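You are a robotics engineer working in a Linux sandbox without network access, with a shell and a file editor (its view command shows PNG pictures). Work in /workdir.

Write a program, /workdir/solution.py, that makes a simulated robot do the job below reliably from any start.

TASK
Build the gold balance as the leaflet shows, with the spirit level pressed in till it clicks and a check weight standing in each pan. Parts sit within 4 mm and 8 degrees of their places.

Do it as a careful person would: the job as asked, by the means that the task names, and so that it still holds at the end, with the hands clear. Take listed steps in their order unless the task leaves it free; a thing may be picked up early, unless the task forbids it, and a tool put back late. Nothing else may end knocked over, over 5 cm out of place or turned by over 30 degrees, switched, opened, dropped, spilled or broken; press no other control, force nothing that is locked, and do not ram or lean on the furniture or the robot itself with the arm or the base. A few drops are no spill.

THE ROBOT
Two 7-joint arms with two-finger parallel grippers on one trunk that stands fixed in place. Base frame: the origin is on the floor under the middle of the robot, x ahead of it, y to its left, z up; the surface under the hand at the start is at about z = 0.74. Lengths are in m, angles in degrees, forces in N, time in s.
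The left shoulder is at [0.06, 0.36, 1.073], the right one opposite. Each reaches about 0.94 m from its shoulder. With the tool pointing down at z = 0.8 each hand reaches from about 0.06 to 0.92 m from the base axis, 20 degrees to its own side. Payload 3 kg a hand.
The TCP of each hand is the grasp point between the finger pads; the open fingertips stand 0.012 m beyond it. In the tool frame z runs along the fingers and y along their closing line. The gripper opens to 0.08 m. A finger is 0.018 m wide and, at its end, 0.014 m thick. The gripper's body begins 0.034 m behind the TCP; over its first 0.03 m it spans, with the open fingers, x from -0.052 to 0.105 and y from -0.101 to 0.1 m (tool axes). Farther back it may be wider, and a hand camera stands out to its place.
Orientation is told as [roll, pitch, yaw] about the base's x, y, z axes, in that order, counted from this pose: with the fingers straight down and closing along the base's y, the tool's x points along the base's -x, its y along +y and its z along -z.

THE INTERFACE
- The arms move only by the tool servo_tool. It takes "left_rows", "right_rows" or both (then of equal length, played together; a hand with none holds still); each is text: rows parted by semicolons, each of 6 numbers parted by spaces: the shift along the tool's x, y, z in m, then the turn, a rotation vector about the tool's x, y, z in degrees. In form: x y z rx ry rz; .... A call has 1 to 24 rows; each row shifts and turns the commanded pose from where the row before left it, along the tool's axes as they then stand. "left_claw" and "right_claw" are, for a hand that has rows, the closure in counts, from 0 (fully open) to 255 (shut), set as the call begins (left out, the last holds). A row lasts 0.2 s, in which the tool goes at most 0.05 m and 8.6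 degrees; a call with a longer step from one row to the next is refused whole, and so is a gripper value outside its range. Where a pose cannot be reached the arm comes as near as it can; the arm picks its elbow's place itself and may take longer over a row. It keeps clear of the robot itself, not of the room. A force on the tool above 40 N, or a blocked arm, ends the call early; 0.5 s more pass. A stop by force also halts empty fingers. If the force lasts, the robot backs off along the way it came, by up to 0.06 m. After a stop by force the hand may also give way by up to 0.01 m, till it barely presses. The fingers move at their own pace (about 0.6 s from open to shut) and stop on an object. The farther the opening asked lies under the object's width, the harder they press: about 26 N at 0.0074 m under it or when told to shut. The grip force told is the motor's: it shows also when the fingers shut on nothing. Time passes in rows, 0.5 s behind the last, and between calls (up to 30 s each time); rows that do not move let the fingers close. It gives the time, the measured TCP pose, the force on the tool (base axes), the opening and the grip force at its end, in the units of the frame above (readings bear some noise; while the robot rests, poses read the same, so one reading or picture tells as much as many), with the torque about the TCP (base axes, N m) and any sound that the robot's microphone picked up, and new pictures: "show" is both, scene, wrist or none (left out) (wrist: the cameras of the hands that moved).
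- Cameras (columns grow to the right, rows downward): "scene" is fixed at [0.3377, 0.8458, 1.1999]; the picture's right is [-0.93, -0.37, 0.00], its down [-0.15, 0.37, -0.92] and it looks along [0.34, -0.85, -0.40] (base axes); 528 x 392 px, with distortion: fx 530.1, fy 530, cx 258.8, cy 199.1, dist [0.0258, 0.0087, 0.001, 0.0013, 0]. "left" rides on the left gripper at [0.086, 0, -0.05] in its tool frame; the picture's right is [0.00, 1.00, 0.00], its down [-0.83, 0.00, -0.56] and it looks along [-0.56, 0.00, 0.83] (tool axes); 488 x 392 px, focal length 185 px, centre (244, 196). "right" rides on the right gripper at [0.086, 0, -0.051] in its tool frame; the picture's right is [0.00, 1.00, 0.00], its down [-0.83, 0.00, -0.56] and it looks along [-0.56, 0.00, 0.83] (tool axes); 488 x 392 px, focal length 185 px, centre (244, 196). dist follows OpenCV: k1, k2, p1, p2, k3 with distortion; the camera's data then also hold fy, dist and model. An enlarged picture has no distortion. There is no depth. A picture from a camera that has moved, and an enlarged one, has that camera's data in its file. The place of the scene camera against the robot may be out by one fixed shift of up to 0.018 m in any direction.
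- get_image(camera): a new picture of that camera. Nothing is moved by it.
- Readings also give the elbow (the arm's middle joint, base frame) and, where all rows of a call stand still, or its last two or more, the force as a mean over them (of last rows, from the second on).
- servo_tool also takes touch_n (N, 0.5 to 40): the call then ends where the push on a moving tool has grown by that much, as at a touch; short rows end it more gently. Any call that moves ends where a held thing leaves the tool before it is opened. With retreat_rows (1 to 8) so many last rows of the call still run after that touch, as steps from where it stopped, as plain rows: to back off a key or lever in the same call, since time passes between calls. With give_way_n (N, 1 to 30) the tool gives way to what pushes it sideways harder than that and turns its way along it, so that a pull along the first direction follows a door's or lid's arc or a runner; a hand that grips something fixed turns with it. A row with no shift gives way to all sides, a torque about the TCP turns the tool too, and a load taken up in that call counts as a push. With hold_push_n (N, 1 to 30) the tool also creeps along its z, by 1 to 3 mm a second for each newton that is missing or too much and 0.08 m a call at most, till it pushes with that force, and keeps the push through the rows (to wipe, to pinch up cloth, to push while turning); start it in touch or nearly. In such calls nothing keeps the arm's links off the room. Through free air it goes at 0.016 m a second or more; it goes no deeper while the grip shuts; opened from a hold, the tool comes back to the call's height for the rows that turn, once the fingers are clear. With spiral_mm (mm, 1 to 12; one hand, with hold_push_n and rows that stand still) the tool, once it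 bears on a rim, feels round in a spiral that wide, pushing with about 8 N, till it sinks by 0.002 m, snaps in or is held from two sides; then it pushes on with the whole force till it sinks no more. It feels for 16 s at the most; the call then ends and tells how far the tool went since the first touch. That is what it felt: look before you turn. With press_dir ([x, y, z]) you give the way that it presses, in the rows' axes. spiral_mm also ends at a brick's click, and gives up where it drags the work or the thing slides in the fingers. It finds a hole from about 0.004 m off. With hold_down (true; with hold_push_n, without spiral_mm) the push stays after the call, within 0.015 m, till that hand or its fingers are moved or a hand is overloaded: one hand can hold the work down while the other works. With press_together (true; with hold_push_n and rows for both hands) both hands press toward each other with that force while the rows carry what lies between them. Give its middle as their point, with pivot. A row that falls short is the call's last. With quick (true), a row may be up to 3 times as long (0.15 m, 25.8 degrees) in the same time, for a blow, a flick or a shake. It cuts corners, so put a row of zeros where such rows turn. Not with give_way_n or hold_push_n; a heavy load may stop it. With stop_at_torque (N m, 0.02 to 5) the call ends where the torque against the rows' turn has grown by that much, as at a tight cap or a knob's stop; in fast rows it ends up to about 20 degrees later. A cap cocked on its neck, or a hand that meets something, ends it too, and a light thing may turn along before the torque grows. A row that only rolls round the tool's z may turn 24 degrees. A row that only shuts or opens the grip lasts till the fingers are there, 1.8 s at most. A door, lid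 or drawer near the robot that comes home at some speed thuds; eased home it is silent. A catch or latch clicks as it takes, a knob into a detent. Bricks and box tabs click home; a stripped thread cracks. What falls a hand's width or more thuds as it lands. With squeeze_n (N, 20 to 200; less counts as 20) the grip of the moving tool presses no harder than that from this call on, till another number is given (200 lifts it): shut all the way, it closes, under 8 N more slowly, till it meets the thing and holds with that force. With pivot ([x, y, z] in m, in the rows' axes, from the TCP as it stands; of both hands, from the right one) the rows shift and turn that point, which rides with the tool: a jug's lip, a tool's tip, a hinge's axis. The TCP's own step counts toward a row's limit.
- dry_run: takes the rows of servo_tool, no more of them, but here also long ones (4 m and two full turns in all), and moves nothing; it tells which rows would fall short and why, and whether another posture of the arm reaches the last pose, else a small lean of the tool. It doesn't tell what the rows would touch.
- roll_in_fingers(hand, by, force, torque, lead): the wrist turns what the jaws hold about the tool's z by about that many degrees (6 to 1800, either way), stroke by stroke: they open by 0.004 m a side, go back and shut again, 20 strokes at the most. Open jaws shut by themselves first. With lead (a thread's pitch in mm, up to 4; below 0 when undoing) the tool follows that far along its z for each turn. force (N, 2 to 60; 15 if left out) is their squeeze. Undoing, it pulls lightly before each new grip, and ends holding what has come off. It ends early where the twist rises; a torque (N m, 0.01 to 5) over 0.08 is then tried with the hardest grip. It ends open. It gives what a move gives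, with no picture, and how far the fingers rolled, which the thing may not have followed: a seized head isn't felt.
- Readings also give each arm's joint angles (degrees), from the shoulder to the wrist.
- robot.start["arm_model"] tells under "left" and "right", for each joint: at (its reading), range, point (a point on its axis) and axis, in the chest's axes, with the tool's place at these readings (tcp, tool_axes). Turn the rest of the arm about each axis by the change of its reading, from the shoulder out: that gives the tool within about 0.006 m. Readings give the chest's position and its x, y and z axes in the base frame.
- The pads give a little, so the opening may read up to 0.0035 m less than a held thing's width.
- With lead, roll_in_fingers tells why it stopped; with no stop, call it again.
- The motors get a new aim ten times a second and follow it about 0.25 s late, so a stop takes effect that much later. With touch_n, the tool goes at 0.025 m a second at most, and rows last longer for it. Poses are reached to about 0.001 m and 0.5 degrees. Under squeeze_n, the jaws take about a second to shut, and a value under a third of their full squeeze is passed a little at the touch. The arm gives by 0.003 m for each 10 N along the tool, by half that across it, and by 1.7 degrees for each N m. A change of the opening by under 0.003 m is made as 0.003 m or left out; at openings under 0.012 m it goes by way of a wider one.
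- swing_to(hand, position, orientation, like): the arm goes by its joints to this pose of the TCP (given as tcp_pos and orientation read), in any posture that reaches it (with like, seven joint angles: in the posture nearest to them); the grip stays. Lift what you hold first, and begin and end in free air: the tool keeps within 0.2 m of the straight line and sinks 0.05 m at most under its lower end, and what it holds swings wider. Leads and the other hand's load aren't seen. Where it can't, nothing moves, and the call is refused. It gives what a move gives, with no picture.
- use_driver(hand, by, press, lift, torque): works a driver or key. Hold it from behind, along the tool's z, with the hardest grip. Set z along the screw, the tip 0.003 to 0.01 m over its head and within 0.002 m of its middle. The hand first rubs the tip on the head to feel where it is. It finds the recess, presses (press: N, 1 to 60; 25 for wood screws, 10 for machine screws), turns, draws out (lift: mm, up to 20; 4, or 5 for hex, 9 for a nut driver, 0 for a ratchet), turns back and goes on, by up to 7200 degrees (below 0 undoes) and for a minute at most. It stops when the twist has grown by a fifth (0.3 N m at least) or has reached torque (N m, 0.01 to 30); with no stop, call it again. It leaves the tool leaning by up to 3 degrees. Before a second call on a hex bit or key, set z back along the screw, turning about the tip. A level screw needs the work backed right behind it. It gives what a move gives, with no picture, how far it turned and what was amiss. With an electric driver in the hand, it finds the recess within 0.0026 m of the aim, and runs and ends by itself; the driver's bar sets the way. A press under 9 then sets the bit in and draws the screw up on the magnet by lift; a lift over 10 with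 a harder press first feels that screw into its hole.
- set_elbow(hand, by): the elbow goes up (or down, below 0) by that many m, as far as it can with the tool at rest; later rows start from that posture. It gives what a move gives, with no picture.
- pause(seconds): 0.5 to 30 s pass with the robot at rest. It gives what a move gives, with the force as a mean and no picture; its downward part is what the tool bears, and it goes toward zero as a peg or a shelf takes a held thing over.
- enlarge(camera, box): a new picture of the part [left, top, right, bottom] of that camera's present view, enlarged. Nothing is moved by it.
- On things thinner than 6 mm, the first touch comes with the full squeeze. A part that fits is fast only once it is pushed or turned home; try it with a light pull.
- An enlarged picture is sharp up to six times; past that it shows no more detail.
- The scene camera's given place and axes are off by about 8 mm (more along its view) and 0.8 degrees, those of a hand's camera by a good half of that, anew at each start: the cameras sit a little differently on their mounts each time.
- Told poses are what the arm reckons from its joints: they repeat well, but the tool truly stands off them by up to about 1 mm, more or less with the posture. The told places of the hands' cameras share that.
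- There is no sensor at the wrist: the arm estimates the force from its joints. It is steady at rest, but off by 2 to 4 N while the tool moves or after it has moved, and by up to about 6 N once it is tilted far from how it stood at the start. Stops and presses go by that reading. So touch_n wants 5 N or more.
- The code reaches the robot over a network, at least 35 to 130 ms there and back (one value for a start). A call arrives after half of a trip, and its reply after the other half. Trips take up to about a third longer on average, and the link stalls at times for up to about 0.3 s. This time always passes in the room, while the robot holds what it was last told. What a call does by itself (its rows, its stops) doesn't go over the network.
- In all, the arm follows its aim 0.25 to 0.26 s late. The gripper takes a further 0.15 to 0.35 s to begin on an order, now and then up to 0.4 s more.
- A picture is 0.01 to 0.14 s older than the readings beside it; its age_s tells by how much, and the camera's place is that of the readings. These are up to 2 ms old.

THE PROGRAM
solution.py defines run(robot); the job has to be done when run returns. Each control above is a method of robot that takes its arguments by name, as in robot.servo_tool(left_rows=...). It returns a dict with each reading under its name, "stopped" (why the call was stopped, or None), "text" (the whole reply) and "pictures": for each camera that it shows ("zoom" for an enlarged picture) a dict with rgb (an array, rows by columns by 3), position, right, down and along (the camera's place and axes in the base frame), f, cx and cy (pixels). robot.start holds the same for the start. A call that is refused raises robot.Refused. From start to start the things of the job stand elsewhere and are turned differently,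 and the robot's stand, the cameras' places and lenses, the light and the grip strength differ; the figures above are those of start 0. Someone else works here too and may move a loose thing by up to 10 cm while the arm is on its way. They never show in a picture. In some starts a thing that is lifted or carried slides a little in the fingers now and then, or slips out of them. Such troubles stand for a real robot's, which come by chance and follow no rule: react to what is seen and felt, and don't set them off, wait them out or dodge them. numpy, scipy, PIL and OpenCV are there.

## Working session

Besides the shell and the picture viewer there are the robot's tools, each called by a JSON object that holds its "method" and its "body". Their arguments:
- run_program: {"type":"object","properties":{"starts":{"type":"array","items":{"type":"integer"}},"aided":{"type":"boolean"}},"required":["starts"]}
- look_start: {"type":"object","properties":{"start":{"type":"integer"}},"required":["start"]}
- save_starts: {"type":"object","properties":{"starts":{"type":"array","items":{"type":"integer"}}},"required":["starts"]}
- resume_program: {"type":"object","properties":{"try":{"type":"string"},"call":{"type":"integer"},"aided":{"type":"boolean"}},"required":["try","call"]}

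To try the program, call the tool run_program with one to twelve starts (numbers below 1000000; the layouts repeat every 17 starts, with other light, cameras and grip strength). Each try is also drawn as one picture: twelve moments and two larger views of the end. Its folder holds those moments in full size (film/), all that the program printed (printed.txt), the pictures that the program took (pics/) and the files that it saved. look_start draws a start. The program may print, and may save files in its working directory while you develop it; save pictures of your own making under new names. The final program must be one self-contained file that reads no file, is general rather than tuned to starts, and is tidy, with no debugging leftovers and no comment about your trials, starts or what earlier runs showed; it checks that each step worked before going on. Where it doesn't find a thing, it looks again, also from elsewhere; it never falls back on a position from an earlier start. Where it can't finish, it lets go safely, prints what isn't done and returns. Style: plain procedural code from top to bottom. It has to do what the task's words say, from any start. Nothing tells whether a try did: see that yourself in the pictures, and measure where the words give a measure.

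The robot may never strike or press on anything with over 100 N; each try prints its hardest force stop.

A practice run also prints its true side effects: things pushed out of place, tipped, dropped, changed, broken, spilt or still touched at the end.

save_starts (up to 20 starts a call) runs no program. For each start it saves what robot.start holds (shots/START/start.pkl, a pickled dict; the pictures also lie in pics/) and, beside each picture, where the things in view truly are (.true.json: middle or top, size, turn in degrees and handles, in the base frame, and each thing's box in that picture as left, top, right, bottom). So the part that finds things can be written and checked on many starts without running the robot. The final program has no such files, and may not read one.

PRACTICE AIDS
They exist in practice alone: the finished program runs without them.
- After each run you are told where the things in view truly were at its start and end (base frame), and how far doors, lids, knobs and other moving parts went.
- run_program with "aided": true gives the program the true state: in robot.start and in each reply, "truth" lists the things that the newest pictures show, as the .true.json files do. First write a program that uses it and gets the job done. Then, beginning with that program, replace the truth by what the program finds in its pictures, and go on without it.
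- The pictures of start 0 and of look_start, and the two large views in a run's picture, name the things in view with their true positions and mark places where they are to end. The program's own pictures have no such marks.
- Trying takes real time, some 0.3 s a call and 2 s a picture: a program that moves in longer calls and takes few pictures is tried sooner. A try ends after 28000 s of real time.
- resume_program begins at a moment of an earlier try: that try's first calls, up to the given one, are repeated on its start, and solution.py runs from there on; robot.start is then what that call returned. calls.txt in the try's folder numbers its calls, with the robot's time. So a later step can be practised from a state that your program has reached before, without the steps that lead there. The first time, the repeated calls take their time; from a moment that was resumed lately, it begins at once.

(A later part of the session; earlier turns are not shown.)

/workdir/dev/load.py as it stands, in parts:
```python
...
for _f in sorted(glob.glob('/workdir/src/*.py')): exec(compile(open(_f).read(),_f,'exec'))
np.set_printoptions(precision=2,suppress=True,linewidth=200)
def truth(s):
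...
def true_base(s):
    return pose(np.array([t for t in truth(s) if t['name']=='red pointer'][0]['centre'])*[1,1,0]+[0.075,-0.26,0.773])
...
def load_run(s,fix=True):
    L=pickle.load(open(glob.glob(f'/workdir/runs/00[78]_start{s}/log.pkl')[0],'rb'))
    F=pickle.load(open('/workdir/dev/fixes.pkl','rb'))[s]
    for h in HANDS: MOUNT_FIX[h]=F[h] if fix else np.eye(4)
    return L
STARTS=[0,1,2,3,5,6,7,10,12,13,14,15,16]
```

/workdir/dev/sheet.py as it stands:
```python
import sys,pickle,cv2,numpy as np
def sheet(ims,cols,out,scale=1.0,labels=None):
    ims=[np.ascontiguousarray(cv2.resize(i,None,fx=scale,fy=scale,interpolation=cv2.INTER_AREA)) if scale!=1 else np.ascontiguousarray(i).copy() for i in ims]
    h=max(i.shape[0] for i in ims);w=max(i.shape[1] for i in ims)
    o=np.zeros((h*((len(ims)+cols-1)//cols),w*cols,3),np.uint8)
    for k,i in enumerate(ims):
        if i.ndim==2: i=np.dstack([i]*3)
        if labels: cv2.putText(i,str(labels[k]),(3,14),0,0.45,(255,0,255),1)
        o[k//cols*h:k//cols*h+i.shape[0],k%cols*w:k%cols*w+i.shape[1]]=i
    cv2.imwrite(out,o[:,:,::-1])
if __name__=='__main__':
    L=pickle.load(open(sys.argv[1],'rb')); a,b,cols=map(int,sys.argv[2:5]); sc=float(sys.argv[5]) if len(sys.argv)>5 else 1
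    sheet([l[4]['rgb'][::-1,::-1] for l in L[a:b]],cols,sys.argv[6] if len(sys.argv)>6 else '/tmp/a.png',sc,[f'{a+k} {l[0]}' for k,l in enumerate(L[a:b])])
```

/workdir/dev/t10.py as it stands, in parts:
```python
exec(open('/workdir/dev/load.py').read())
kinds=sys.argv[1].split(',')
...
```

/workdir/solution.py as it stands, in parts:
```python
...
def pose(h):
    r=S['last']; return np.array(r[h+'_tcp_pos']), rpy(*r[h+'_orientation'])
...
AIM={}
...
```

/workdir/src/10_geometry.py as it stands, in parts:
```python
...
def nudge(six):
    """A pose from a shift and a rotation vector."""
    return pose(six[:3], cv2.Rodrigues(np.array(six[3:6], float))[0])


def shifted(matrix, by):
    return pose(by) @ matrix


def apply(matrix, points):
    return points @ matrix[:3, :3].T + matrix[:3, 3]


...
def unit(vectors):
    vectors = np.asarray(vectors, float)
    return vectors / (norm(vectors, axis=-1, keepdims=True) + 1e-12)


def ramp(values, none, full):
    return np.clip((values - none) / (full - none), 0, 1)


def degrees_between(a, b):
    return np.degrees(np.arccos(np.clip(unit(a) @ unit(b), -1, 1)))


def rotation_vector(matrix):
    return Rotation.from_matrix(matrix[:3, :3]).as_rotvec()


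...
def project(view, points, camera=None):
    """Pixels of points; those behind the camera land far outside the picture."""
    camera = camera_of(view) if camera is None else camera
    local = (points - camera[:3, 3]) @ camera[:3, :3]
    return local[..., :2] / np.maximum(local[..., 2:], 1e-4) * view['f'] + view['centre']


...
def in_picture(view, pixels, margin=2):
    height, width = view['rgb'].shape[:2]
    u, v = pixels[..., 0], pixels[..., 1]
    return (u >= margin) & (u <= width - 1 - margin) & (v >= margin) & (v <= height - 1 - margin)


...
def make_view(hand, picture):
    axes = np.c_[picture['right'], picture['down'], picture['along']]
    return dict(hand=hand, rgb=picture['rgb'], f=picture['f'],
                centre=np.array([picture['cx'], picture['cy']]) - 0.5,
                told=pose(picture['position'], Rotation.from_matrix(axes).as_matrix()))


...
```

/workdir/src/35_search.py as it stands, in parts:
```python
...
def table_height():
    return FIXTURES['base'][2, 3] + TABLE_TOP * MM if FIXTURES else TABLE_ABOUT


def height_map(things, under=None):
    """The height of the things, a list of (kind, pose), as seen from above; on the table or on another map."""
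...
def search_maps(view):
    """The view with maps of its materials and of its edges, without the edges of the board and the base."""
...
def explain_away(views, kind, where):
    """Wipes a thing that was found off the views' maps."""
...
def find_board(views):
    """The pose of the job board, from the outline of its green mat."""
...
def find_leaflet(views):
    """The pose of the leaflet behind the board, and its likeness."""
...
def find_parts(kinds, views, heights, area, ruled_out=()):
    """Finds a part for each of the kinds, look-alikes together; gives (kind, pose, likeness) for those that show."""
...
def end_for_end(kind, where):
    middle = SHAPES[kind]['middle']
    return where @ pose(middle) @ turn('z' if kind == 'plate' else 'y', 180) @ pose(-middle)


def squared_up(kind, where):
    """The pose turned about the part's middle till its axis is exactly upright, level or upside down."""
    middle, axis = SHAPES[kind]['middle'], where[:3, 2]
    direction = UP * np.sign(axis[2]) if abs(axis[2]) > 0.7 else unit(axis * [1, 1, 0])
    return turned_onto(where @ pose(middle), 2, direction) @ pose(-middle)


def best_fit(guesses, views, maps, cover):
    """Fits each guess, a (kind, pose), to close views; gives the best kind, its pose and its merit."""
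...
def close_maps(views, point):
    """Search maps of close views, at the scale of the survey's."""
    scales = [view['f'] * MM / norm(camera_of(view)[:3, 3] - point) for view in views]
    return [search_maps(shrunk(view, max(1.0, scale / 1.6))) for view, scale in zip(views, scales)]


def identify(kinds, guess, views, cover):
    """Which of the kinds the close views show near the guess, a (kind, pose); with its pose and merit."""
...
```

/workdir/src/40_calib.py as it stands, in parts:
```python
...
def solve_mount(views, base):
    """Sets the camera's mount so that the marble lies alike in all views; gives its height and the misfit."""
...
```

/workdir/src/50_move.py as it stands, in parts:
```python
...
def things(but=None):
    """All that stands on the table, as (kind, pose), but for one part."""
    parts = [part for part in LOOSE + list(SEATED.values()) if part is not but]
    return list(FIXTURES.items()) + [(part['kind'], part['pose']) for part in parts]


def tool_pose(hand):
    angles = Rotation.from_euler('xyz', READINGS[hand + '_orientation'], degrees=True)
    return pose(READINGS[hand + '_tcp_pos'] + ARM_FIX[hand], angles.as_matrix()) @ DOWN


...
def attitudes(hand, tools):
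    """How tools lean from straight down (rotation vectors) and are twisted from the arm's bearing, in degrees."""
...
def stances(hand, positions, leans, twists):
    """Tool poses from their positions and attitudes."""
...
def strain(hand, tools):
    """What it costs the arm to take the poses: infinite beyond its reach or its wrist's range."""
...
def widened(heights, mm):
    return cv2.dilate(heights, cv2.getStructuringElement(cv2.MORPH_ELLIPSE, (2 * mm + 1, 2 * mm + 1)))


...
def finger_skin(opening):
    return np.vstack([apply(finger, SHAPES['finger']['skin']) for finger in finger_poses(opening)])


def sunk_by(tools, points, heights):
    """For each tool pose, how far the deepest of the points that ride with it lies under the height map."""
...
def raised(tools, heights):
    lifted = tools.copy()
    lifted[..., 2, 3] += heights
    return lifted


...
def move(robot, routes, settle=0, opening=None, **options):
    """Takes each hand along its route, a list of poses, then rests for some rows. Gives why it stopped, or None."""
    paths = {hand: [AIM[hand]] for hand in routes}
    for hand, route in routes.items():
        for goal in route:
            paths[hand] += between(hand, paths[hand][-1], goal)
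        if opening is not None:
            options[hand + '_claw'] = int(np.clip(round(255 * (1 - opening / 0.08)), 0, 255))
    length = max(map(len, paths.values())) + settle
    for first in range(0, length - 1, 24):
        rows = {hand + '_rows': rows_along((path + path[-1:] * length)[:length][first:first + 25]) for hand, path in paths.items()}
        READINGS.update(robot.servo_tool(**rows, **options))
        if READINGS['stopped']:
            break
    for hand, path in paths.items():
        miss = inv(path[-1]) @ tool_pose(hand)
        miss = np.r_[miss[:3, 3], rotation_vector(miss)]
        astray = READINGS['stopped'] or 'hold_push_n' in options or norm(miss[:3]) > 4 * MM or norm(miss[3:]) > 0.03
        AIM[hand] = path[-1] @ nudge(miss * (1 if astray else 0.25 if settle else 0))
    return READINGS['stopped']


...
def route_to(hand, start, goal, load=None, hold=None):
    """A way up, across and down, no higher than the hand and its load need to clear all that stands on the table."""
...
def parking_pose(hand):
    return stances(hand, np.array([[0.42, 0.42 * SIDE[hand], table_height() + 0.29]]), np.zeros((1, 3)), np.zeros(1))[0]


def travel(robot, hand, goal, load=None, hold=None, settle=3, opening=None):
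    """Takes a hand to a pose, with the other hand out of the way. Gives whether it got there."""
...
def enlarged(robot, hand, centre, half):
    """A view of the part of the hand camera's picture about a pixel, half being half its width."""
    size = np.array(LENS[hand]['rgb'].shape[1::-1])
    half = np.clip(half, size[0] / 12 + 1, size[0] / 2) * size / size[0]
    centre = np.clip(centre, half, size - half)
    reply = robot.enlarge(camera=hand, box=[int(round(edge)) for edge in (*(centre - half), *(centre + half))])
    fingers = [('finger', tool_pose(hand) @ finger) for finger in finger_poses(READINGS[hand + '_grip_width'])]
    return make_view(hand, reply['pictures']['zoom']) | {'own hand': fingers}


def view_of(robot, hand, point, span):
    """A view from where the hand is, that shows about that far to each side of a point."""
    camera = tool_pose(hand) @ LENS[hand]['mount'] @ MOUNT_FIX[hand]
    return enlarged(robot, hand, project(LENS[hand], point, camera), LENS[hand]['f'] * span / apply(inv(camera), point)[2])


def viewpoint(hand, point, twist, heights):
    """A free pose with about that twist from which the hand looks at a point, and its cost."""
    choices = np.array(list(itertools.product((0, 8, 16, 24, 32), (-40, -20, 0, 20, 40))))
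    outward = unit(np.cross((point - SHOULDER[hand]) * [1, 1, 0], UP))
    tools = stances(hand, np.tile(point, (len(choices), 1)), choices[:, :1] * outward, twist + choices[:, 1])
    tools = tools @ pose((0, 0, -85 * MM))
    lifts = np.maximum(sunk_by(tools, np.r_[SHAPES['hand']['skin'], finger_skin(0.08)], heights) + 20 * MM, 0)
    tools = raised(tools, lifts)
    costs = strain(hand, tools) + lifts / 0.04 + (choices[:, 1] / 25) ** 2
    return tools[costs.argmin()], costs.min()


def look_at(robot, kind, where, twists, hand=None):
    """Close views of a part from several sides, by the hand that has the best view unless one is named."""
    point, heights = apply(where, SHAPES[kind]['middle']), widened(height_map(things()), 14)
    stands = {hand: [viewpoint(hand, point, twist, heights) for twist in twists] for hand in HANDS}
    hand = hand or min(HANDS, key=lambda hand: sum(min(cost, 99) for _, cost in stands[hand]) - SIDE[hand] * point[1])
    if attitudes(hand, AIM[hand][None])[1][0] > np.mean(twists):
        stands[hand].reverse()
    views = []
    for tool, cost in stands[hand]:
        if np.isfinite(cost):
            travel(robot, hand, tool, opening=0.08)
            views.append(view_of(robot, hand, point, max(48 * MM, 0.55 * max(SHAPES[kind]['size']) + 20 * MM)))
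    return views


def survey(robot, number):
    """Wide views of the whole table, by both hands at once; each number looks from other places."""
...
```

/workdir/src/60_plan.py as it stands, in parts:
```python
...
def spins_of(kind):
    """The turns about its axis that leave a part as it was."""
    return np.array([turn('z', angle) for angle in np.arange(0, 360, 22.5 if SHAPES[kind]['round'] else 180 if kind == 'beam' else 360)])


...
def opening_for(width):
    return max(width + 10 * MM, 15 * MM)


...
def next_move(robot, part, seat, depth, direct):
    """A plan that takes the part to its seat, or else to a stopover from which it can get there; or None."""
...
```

```bash
cd /workdir; python - <<'E'
p='/workdir/src/50_move.py'; s=open(p).read()
a=s.index("def viewpoint"); b=s.index("def look_at")
s=s[:a]+'''def viewpoint(hand, point, twist, heights, lean=0, roll=0):
    """A free pose with about that attitude from which the hand looks at a point, and its cost."""
    choices = np.array(list(itertools.product((0, 8, 16, 24, 32), (-40, -20, 0, 20, 40))))
    ahead = unit((point - SHOULDER[hand]) * [1, 1, 0])
    leans = (lean + choices[:, :1]) * np.cross(ahead, UP) + roll * ahead
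    tools = stances(hand, np.tile(point, (len(choices), 1)), leans, twist + choices[:, 1]) @ pose((0, 0, -85 * MM))
    lifts = np.maximum(sunk_by(tools, np.r_[SHAPES['hand']['skin'], finger_skin(0.08)], heights) + 20 * MM, 0)
    tools = raised(tools, lifts)
    costs = strain(hand, tools) + lifts / 0.04 + (choices[:, 1] / 25) ** 2
    return tools[costs.argmin()], costs.min()


'''+s[b:]
s=s.replace("""    return make_view(hand, reply['pictures']['zoom']) | {'own hand': fingers}""","""    return dev_view(make_view(hand, reply['pictures']['zoom']) | {'own hand': fingers}, reply)  #dev
    return make_view(hand, reply['pictures']['zoom']) | {'own hand': fingers}""")
s=s.replace("""        if READINGS['stopped']:
            break
""","""        dev_call(rows, options)  #dev
        if READINGS['stopped']:
            break
""")
open(p,'w').write(s)
E
cat > src/70_work.py <<'E'
# ---------------------------------------------------------------- finding the job

def calibrate(robot, hand, wide_views):
    """Finds how the hand's camera sits, from views of the marble. Gives where that hand sees the base, or None."""
    base = FIXTURES['base']
    point = apply(base, np.array([-10, 45 * SIDE[hand], 0]) * MM)
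    over_parts = np.full(MAP_SIZE, table_height() + 0.1, np.float32)
    views = [view for view in wide_views if view['hand'] == hand and in_picture(view, project(view, point))]
    for extra in (0, 12):
        for twist, lean, roll in [(-70, 12, 0), (-75, 0, 0), (0, 0, -16), (0, 22, 0), (0, 0, 16), (85, 0, 0), (0, 0, 0)]:
            tool, cost = viewpoint(hand, point, twist + extra, over_parts, lean, roll)
            if np.isfinite(cost) and travel(robot, hand, tool, settle=4):
                views.insert(0, view_of(robot, hand, point, 75 * MM))
        height, misfit = solve_mount(views, base)
        guess = raised(base, height - base[2, 3])
        seen, quality = fit('base', guess, views, slack=(8, 8, 0.05, 0.01, 0.01, 2), reaches=(8, 4, 2, 1, 0.6))
        dev_note('calib', hand, height, misfit, quality, MOUNT_FIX[hand], seen, len(views))  #dev
        if misfit < 0.4 * MM and quality > 0.25:
            return seen
    return None


def find_loose_parts(views, ruled_out=()):
    """Finds the leaflet and all parts that are still to be set in."""
    maps = [search_maps(view) for view in views]
    FIXTURES['leaflet'] = find_leaflet(maps)[0]
    for kind, where in [('leaflet', FIXTURES['leaflet'])] + [(part['kind'], part['pose']) for part in SEATED.values()]:
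        explain_away(maps, kind, where)
    kinds = [SEATS[name][0] for name in SEATS if name not in SEATED]
    found = find_parts(kinds, maps, height_map(FIXTURES.items()), (0.36, 0.97, -0.55, 0.55), ruled_out)
    LOOSE[:] = [dict(kind=kind, pose=where) for kind, where, _ in found]
    dev_found(found)  #dev


def find_job(robot):
    """Finds the board and the base, calibrates both cameras there, and finds the parts. Gives whether it could."""
    for hand in HANDS:
        AIM[hand] = tool_pose(hand)
        LENS[hand] = make_view(hand, robot.start['pictures'][hand])
        LENS[hand]['mount'] = inv(AIM[hand]) @ LENS[hand]['told']
    for number in range(3):
        views = survey(robot, number)
        board = find_board(views)
        if board is not None:
            break
    else:
        return False
    FIXTURES.update(base=board, board=board)
    left, right = (calibrate(robot, hand, views) for hand in HANDS)
    if left is None or right is None:
        return False
    FIXTURES['base'] = left @ nudge(np.r_[(inv(left) @ right)[:3, 3], rotation_vector(inv(left) @ right)] / 2)
    for hand, seen in zip(HANDS, (left, right)):
        ARM_FIX[hand] = FIXTURES['base'][:3, 3] - seen[:3, 3]
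        AIM[hand] = shifted(AIM[hand], ARM_FIX[hand])
    FIXTURES['board'] = fit('board', FIXTURES['base'], views, slack=(1, 1, 0.01, 0.01, 0.01, 0.3))[0]
    find_loose_parts(views)
    return True


def locate(robot, part):
    """Looks at a loose part closely and notes what and where it is. Gives whether it is there."""
    guess = part['kind'], part['pose']
    views = look_at(robot, *guess, (-60, 0, 60), part.get('hand'))
    if not views:
        return False
    kind, where, merit = best_fit([guess], views, close_maps(views, guess[1][:3, 3]), things(part))
    if merit < 0.5 or 'hand' not in part:
        kind, where, merit = identify(next(group for group in LOOK_ALIKES if kind in group), guess, views, things(part))
    dev_located(guess, kind, where, merit, views)  #dev
    if merit > 0.35:
        part.update(kind=kind, pose=where)
    return merit > 0.35


# ---------------------------------------------------------------- handling a part

def holds(hand, width):
    return max(width - 5 * MM, -1 * MM) < READINGS[hand + '_grip_width'] < width + 2 * MM


def let_go(robot, hand, width, rise):
    move(robot, {hand: []}, settle=2, opening=opening_for(width))
    move(robot, {hand: [raised(AIM[hand], rise)]})


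def pick_up(robot, part, plan):
    """Takes the part in the planned grip. Gives its pose in the tool's frame, or None if it wasn't got."""
    hand, kind, grip, width = plan['hand'], part['kind'], plan['grip'], plan['width']
    tool = part['pose'] @ grip
    rise = sunk_by(tool[None], finger_skin(width), widened(height_map([(kind, part['pose'])]), 10))[0] + 20 * MM
    if not travel(robot, hand, raised(tool, rise), opening=opening_for(width)):
        return None
    span = max(40 * MM, 0.5 * max(SHAPES[kind]['size']) + 15 * MM)
    view = view_of(robot, hand, apply(part['pose'], SHAPES[kind]['middle']), span)
    where, quality = fit(kind, part['pose'], [view], things(part), (0.7, 0.7, 0.2, 0.5, 0.5, 0.5), reaches=(1.5, 1, 0.6))
    dev_note('pregrasp', kind, quality, (where - part['pose'])[:3, 3] / MM)  #dev
    if quality < 0.25:
        return None
    part['pose'], tool = where, where @ grip
    move(robot, {hand: [tool]}, settle=2, touch_n=8)
    if tool_pose(hand)[2, 3] > tool[2, 3] + 3 * MM:
        move(robot, {hand: [raised(tool, rise)]})
        return None
    move(robot, {hand: []}, settle=2, opening=0)
    miss = inv(tool_pose(hand)) @ tool
    dev_note('grasped', READINGS[hand + '_grip_width'], width, miss[:3, 3] / MM, np.degrees(rotation_vector(miss)))  #dev
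    if not holds(hand, width):
        let_go(robot, hand, max(width, READINGS[hand + '_grip_width']), rise)
        return None
    return nudge(np.r_[miss[:3, 3] * [1, 0, 1], rotation_vector(miss) * [0, 1, 0]]) @ inv(grip)


def seen_in_hand(kind, view, tool, hold):
    """The held part's pose in the tool's frame as the view shows it, and how well it shows."""
    where, quality = fit(kind, tool @ hold, [view], (), (0.7, 0.3, 0.5, 0.5, 1.5, 0.5), tool, (1.5, 1, 0.6))
    slid, better = fit(kind, tool @ hold, [view], (), (4, 0.3, 6, 0.5, 12, 0.5), tool, (6, 4, 2.5, 1.5, 1, 0.6))
    dev_hand(kind, tool, hold, where, quality, slid, better)  #dev
    return (inv(tool) @ slid, better) if better > quality + 0.08 else (inv(tool) @ where, quality)


def seen_shift(part, parent, view, held):
    """How far the view shows the thing that the part goes on from where it was thought to be."""
    kind, where = ('base', FIXTURES['base']) if parent == 'base' else (SEATED[parent]['kind'], SEATED[parent]['pose'])
    cover = [(other, place) for other, place in things(part) if place is not where] + [(part['kind'], held)]
    slack = (1, 1, 0.05, 0.05, 0.05, 0.2) if kind != 'beam' else (0.7, 0.7, 0.1, 2, 0.1, 0.5)
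    seen, quality = fit(kind, where, [view], cover, slack, reaches=(2, 1.2, 0.7))
    dev_note('parent', kind, quality, (seen - where)[:3, 3] / MM, np.degrees(rotation_vector(seen @ inv(where))))  #dev
    return seen @ inv(where) if quality > 0.25 else np.eye(4)


def lower_into(robot, hand, tool, depth):
    """Lowers the held part till it sits, feeling for the hole if it bears on the rim."""
    above = raised(tool, depth + 3 * MM)
    move(robot, {hand: [above]}, settle=2, touch_n=8)
    lag = np.clip((above - tool_pose(hand))[:3, 3] - (above - AIM[hand])[:3, 3], -1 * MM, 1 * MM) * [1, 1, 0]
    move(robot, {hand: [shifted(raised(tool, depth + 1.5 * MM), lag), shifted(raised(tool, -5 * MM), lag)]}, settle=1, touch_n=6)
    dev_note('lowered', lag / MM, (tool_pose(hand) - tool)[:3, 3] / MM, READINGS[hand + '_ft_force'])  #dev
    if depth and tool_pose(hand)[2, 3] > tool[2, 3] + max(2.5 * MM, depth - 5 * MM):
        move(robot, {hand: []}, settle=2, hold_push_n=9, spiral_mm=4, press_dir=(-AIM[hand][2, :3]).tolist())
        dev_note('spiral', (tool_pose(hand) - tool)[:3, 3] / MM, READINGS[hand + '_ft_force'])  #dev


def put_down(robot, part, plan, hold, parent):
    """Carries the held part to the plan's goal and lets go of it there. Gives whether it got there in the hand."""
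    hand, kind, goal, depth = plan['hand'], part['kind'], plan['goal'], plan['depth']
    travel(robot, hand, raised(goal @ inv(hold), depth + 14 * MM), part, hold)
    if not holds(hand, plan['width']):
        return False
    tool = tool_pose(hand)
    middle = apply(tool @ hold, SHAPES[kind]['middle'])
    view = view_of(robot, hand, middle - 15 * MM * UP, max(45 * MM, 0.5 * max(SHAPES[kind]['size']) + 25 * MM))
    hold, quality = seen_in_hand(kind, view, tool, hold)
    if parent:
        goal = pose(apply(seen_shift(part, parent, view, tool @ hold), goal[:3, 3]), goal[:3, :3])
    lower_into(robot, hand, goal @ inv(hold), depth)
    part.update(pose=tool_pose(hand) @ hold, hand=hand)
    let_go(robot, hand, plan['width'], 20 * MM)
    return True


def press_home(robot, part):
    """Presses the level down with the shut fingertips till it clicks. Gives whether it did."""
    top = apply(part['pose'], SHAPES['level']['size'] * UP)
    hand, heights = max(HANDS, key=lambda hand: SIDE[hand] * top[1]), widened(height_map(things(part)), 12)
    twists = np.arange(-90, 91, 15)
    tools = stances(hand, np.tile(top + 12.3 * MM * UP, (len(twists), 1)), np.zeros((len(twists), 3)), twists)
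    tool = tools[np.argmin(strain(hand, tools) + 20 * ramp(sunk_by(tools, SHAPES['hand']['skin'], heights), -0.015, 0.01))]
    travel(robot, hand, raised(tool, 10 * MM), settle=4, opening=0)
    for force in (20, 28, 36):
        move(robot, {hand: [raised(tool, -25 * MM)]}, touch_n=force)
        dev_note('pressed', force, (tool_pose(hand) - tool)[:3, 3] / MM)  #dev
        clicked = 'click' in READINGS['text']
        move(robot, {hand: [raised(tool, 4 * MM)]})
        if clicked:
            break
    move(robot, {hand: [raised(tool, 30 * MM)]})
    return clicked


# ---------------------------------------------------------------- the steps

def seat_pose(name):
    _, parent, place, _ = SEATS[name]
    under = FIXTURES['base'] if parent == 'base' else SEATED[parent]['pose']
    return pose(apply(under, np.array(place) * MM), FIXTURES['base'][:3, :3])


def off_seat(part, name):
    """How far a part is from a seat: sideways, upward, and in degrees."""
    seat, middle = seat_pose(name), SHAPES[part['kind']]['middle']
    poses = [part['pose']] + [end_for_end('collar', part['pose'])] * (part['kind'] == 'collar')
    turned = min(np.degrees(norm(rotation_vector(inv(seat) @ where @ spin))) if not SHAPES[part['kind']]['round'] else
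                 degrees_between(where[:3, 2], UP) for where in poses for spin in spins_of(part['kind']))
    gap = apply(part['pose'], middle) - apply(seat, middle)
    return norm(gap[:2]), gap[2], turned


def set_in(robot, name):
    """Does one step: finds its part, brings it to its seat and sees that it sits. Gives whether it does."""
    kind, parent, _, depth = SEATS[name]
    part, ruled_out, surveys, misses, clicked = None, [], 0, 0, kind != 'level'
    for _ in range(14):
        if part is None:
            part = min((one for one in LOOSE if one['kind'] == kind), default=None,
                       key=lambda one: norm(one['pose'][:3, 3] - seat_pose(name)[:3, 3]) - SEATS[name][2][1] * 0.02 * one['pose'][1, 3])
        if part is None or not locate(robot, part):
            if part is not None and 'hand' not in part and surveys:
                ruled_out.append(apply(part['pose'], SHAPES[kind]['middle']))
            part, surveys = None, surveys + 1
            if surveys > 4:
                break
            find_loose_parts(survey(robot, surveys), ruled_out)
            continue
        if part['kind'] != kind:
            part = None
            continue
        aside, above, turned = off_seat(part, name)
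        dev_note('off seat', name, aside / MM, above / MM, turned)  #dev
        if not clicked and aside < 2.5 * MM and above < 5 * MM and turned < 10:
            clicked = press_home(robot, part)
            continue
        if aside < 2.5 * MM and abs(above) < 6 * MM and turned < 6:
            settled(part, name)
            return True
        plan = next_move(robot, part, seat_pose(name), depth * MM, misses % 3 != 2)
        dev_plan(part, plan)  #dev
        if plan is None:
            if misses % 3 != 2:
                break
            misses += 1
            continue
        hold = pick_up(robot, part, plan)
        if hold is not None and not put_down(robot, part, plan, hold, parent if plan['final'] else None):
            LOOSE[:] = [one for one in LOOSE if one['kind'] != kind]
            part = None
        misses += 1
    return False


def settled(part, name):
    """Notes a part as seated, with its axes the way of its seat's."""
    seat = seat_pose(name)
    if part['kind'] == 'collar' and part['pose'][2, 2] < 0:
        part['pose'] = end_for_end('collar', part['pose'])
    part['pose'] = max(part['pose'] @ spins_of(part['kind']), key=lambda where: where[:3, 1] @ seat[:3, 1])
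    LOOSE[:] = [one for one in LOOSE if one is not part]
    SEATED[name] = part


def run(robot):
    READINGS.update(robot.start)
    if find_job(robot):
        for name in SEATS:
            dev_note('STEP', name, READINGS['t'])  #dev
            if not set_in(robot, name):
                break
    move(robot, {hand: route_to(hand, AIM[hand], parking_pose(hand)) for hand in HANDS}, opening=0.08)
    undone = [name for name in SEATS if name not in SEATED]
    print('Not set in: ' + ', '.join(undone) + '.' if undone else 'The balance is built.')
E
cat > dev/hooks.py <<'E'


# ================= development only
import pickle, time, traceback
DEV = dict(views=[], truth={}, t0=time.time(), log=[], start=None)
NAMES={'balance pillar':'pillar','gold balance beam':'beam','index plate':'plate','red pointer':'pointer','guide post':'post','trim collar':'collar','pan carrier':'carrier','brass pan':'pan','check weight':'weight','spirit level':'level','balance base':'base'}
def _f(v):
    if isinstance(v,np.ndarray) and v.shape==(4,4): return '<%s %s>'%(_f(v[:3,3]*1000),_f(np.degrees(rotation_vector(v))))
    if isinstance(v,(np.ndarray,list,tuple)): return '['+' '.join(_f(x) for x in v)+']'
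    if isinstance(v,(float,np.floating)): return ('%.4f' if abs(v)<0.1 and False else '%.2f' if abs(v)<3 else '%.1f')%v
    return str(v)
def dev_note(*a):
    DEV['log'].append(' '.join(_f(x) for x in a))
def dev_view(view, reply):
    v={k:x for k,x in view.items()}; v['rgb']=cv2.imencode('.jpg',view['rgb'],[cv2.IMWRITE_JPEG_QUALITY,97,cv2.IMWRITE_JPEG_SAMPLING_FACTOR,cv2.IMWRITE_JPEG_SAMPLING_FACTOR_444])[1]
    v['truth']=reply.get('truth'); v['tool']=tool_pose(view['hand']); v['things']=things(); v['width']=READINGS[view['hand']+'_grip_width']
    DEV['last']=reply.get('truth') or []
    view['n']=len(DEV['views']); DEV['views'].append(v); return view
def _true(kind,where):
    c=apply(where,SHAPES[kind]['middle']); T=[t for t in DEV.get('last',[]) if NAMES.get(t['name'])==kind]
    if not T: return ''
    t=min(T,key=lambda t:norm(c-t['centre'])); return 'err%s tilt %.0f/%s'%(_f((c-t['centre'])*1000),degrees_between(where[:3,2],UP),t['tilt'])
def dev_call(rows,options):
    r=READINGS; extra=[l for l in r['text'].split('\n') if l.split(':')[0] not in KEYS]
    if r['stopped'] or extra:
        dev_note('  call',{k:v for k,v in options.items() if k!='press_dir'},'|',' / '.join(extra)[:330])
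KEYS={'t','chest position','chest axes','stopped_'}|{h+'_'+k for h in HANDS for k in ['tcp_pos','orientation','ft_force','moment','grip_width','gripper_force','joint angles','elbow']}
def dev_found(found):
    dev_note('found@%d'%len(DEV['views']),' '.join('%s%.0f(%.0f,%.0f,t%.0f)'%(k[:3],s*100,*apply(p,SHAPES[k]['middle'])[:2]*1000,degrees_between(p[:3,2],UP)) for k,p,s in found))
def dev_located(guess,kind,where,merit,views):
    DEV['views'][views[-1]['n']]['located']=(guess,kind,where,merit,[v['n'] for v in views])
    dev_note('located@%d'%views[0]['n'],views[0]['hand'],guess[0],kind,merit,apply(where,SHAPES[kind]['middle'])*1000,_true(kind,where))
def dev_hand(kind,tool,hold,where,quality,slid,better):
    DEV['views'][-1]['inhand']=(kind,tool,hold,where,slid)
    m=SHAPES[kind]['middle']
    def d(w): return _f(np.r_[(apply(inv(tool)@w,m)-apply(hold,m))*1000,np.degrees(rotation_vector(inv(tool)@w@inv(hold)))[1]])
    dev_note('inhand@%d'%(len(DEV['views'])-1),quality,d(where),'slid',better,d(slid),'prior',_true(kind,tool@hold),'fit',_true(kind,where))
def dev_plan(part,plan):
    if plan is None: return dev_note('NO PLAN',part['kind'],part['pose'])
    def a(t):
        l,w=attitudes(plan['hand'],t[None]); return 'lean%.0f tw%.0f'%(norm(l),w[0])
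    dev_note('plan',plan['hand'],'final' if plan['final'] else 'STOPOVER '+_f(plan['goal']),plan['cost'],'w',plan['width']*1000,'grip',plan['grip'][:3,3]*1000,a(part['pose']@plan['grip']),'->',a(plan['goal']@plan['grip']))
_run=run
def run(robot):
    try: _run(robot)
    except Exception: dev_note(traceback.format_exc()); print(traceback.format_exc()[-300:])
    dev_note('END',READINGS['t'],'real',time.time()-DEV['t0'],'cpu',time.process_time())
    open('log.txt','w').write('\n'.join(DEV['log']))
    pickle.dump(dict(views=DEV['views'],fix=MOUNT_FIX,arm=ARM_FIX,fixtures=FIXTURES,seated=SEATED,loose=LOOSE,lens={h:{k:v for k,v in LENS[h].items() if k!='rgb'} for h in LENS}),open('dev.pkl','wb'))
E
cat > dev/build.py <<'E'
import glob,sys,re
src=''.join(open(f).read() for f in sorted(glob.glob('/workdir/src/*.py')))
if 'final' in sys.argv:
    src=''.join(l for l in src.splitlines(True) if not l.rstrip().endswith('#dev')).rstrip()+'\n'
else:
    src=src+open('/workdir/dev/hooks.py').read()
open('/workdir/solution.py','w').write(src); compile(src,'solution.py','exec'); print(len(src.splitlines()),'lines')
E
python - <<'E'
p='/workdir/dev/load.py'; s=open(p).read()
s=s.replace("np.set_printoptions","exec(open('/workdir/dev/hooks.py').read())\nnp.set_printoptions",1)
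open(p,'w').write(s)
E
python dev/build.py
cat > dev/t11.py <<'E'
exec(open('/workdir/dev/load.py').read())
class Fake:
    Refused=ValueError
    def dry_run(self,**k): return dict(text='ok')
GUESS={}
for s in (map(int,sys.argv[1:]) if len(sys.argv)>1 else STARTS):
    L=load_run(s); B=true_base(s); FIXTURES.clear(); FIXTURES.update(base=B,board=B); SEATED.clear(); DEV['log'].clear()
    t=time.time(); find_loose_parts([make_view(l[1],l[4]) for l in L if l[0]=='survey']); dev_note('time',time.time()-t)
    for h in HANDS: AIM[h]=parking_pose(h)
    for p in LOOSE:
        if abs(p['pose'][2,2])>0.93: p['pose']=squared_up(p['kind'],p['pose'])
    for name in SEATS:
        kind=SEATS[name][0]; part=max([p for p in LOOSE if p['kind']==kind],key=lambda p:p['pose'][1,3])
        for i in range(3):
            t=time.time(); plan=next_move(Fake(),part,seat_pose(name),0.01,True); dev_plan(part,plan); DEV['log'][-1]=f'{name:14s} {time.time()-t:.1f}s '+DEV['log'][-1]
            if plan is None: break
            part['pose']=plan['goal']
            if plan['final']: break
        part['pose']=seat_pose(name); settled(part,name)
    print('== start',s); print('\n'.join(DEV['log']),flush=True)
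E
OMP_NUM_THREADS=1 python dev/t11.py 0 > /tmp/o1 2>&1 & OMP_NUM_THREADS=1 python dev/t11.py 1; wait; cat /tmp/o1
```

```text
1531 lines
== start 1
found@0 pan35(715,-263,t0) pan41(682,-369,t30) bea18(570,75,t5) pil28(869,84,t2) pos28(608,418,t90) pos36(674,372,t2) pla10(703,202,t0) poi36(703,272,t0) lev25(864,401,t105) col43(852,230,t1) col39(745,340,t2) car15(816,-276,t99) car11(491,305,t106) wei17(735,-186,t17) wei16(684,14,t2)
time 25.5
spirit level   10.3s NO PLAN level <[871.3 401.0 750.8] [133.3 -26.5 -103.3]>
pillar         0.5s plan left final 2.83 w 18.0 grip [-2.15 0.00 56.8] lean23 tw-6 -> lean22 tw26
left post      0.7s plan left final 6.5 w 18.0 grip [-7.3 -0.48 52.1] lean45 tw84 -> lean45 tw1
right post     1.3s plan left final 3.3 w 18.0 grip [-1.11 0.29 61.8] lean22 tw-4 -> lean22 tw-6
index plate    0.5s plan left final 3.5 w 46.0 grip [-0.78 0.00 53.9] lean15 tw14 -> lean15 tw25
beam           0.7s plan left final 2.81 w 11.0 grip [-0.00 -65.4 15.4] lean8 tw74 -> lean7 tw111
left collar    0.9s plan left final 2.24 w 15.0 grip [-0.39 -0.06 14.6] lean8 tw14 -> lean7 tw-13
right collar   0.6s plan left final 3.9 w 15.0 grip [-1.15 -0.08 16.0] lean22 tw-3 -> lean22 tw33
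pointer        0.8s plan left final 3.8 w 12.0 grip [-0.39 0.00 24.4] lean8 tw8 -> lean7 tw26
left carrier   3.4s plan left STOPOVER <[618.0 77.4 751.9] [-69.9 46.7 55.7]> 1.95 w 18.0 grip [-7.8 -2.38 38.2] lean16 tw101 -> lean11 tw-67
left carrier   0.7s plan left final 7.9 w 18.0 grip [-5.7 -2.37 48.1] lean50 tw113 -> lean30 tw-26
right carrier  3.9s plan right STOPOVER <[618.0 -102.6 751.9] [-69.9 46.7 55.7]> 2.64 w 18.0 grip [-11.0 -1.99 39.3] lean9 tw-75 -> lean16 tw61
right carrier  0.7s plan right final 8.0 w 18.0 grip [-9.9 -4.1 45.9] lean50 tw62 -> lean30 tw24
left pan       0.7s plan right final 3.4 w 58.0 grip [-1.13 -0.20 21.3] lean22 tw-7 -> lean22 tw-0
right pan      0.8s plan right final 1.52 w 58.0 grip [-0.75 -0.20 21.4] lean17 tw-67 -> lean15 tw-6
left weight    0.8s plan left final 1.85 w 18.0 grip [0.00 0.00 27.5] lean0 tw35 -> lean0 tw9
right weight   0.9s plan right final 2.08 w 18.0 grip [-0.00 -0.00 27.5] lean0 tw17 -> lean0 tw-8
== start 0
found@0 pan38(595,10,t2) pan40(621,-141,t2) bea26(578,211,t2) pil30(836,111,t0) pos21(491,256,t89) pos31(584,373,t0) pla7(690,69,t86) poi29(653,272,t0) lev29(517,310,t3) col33(608,144,t2) col40(553,302,t3) car18(815,-237,t68) car17(822,-196,t103) wei23(530,-286,t2) wei22(740,-342,t1)
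time 25.5
spirit level   0.9s plan left final 3.2 w 16.0 grip [-0.39 0.06 21.0] lean7 tw9 -> lean7 tw-48
pillar         0.6s plan left final 1.93 w 24.0 grip [0.00 1.78 55.4] lean15 tw26 -> lean15 tw-63
left post      1.8s plan left final 0.27 w 18.0 grip [-0.00 0.00 37.0] lean0 tw-8 -> lean0 tw-31
right post     1.0s plan right final 6.5 w 18.0 grip [-6.6 -0.11 43.2] lean44 tw125 -> lean45 tw46
index plate    5.3s NO PLAN plate <[691.2 105.1 776.8] [59.6 76.7 -84.9]>
beam           0.7s plan right final 2.46 w 11.0 grip [-0.00 65.0 21.6] lean0 tw37 -> lean0 tw65
left collar    1.0s plan left final 1.86 w 15.0 grip [-0.00 0.00 13.5] lean0 tw-8 -> lean0 tw-28
right collar   1.2s plan right final 1.80 w 15.0 grip [-0.00 -0.00 13.5] lean0 tw8 -> lean0 tw17
pointer        1.2s plan left final 3.2 w 12.0 grip [-0.39 0.00 24.4] lean8 tw8 -> lean7 tw28
left carrier   6.6s NO PLAN carrier <[804.6 -212.9 757.5] [-28.7 102.4 42.2]>
right carrier  0.6s plan right final 8.2 w 18.0 grip [-4.8 -0.80 49.9] lean16 tw-5 -> lean52 tw167
left pan       1.7s plan left final 0.60 w 58.0 grip [-0.00 0.00 21.5] lean0 tw-2 -> lean0 tw-3
right pan      1.3s plan right final 0.66 w 58.0 grip [-0.00 -0.00 21.5] lean0 tw8 -> lean0 tw-11
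left weight    1.6s plan left final 3.1 w 18.0 grip [-0.19 0.34 28.6] lean7 tw-1 -> lean7 tw6
right weight   1.5s plan right final 1.65 w 18.0 grip [-0.00 -0.00 27.5] lean0 tw-1 -> lean0 tw2
```

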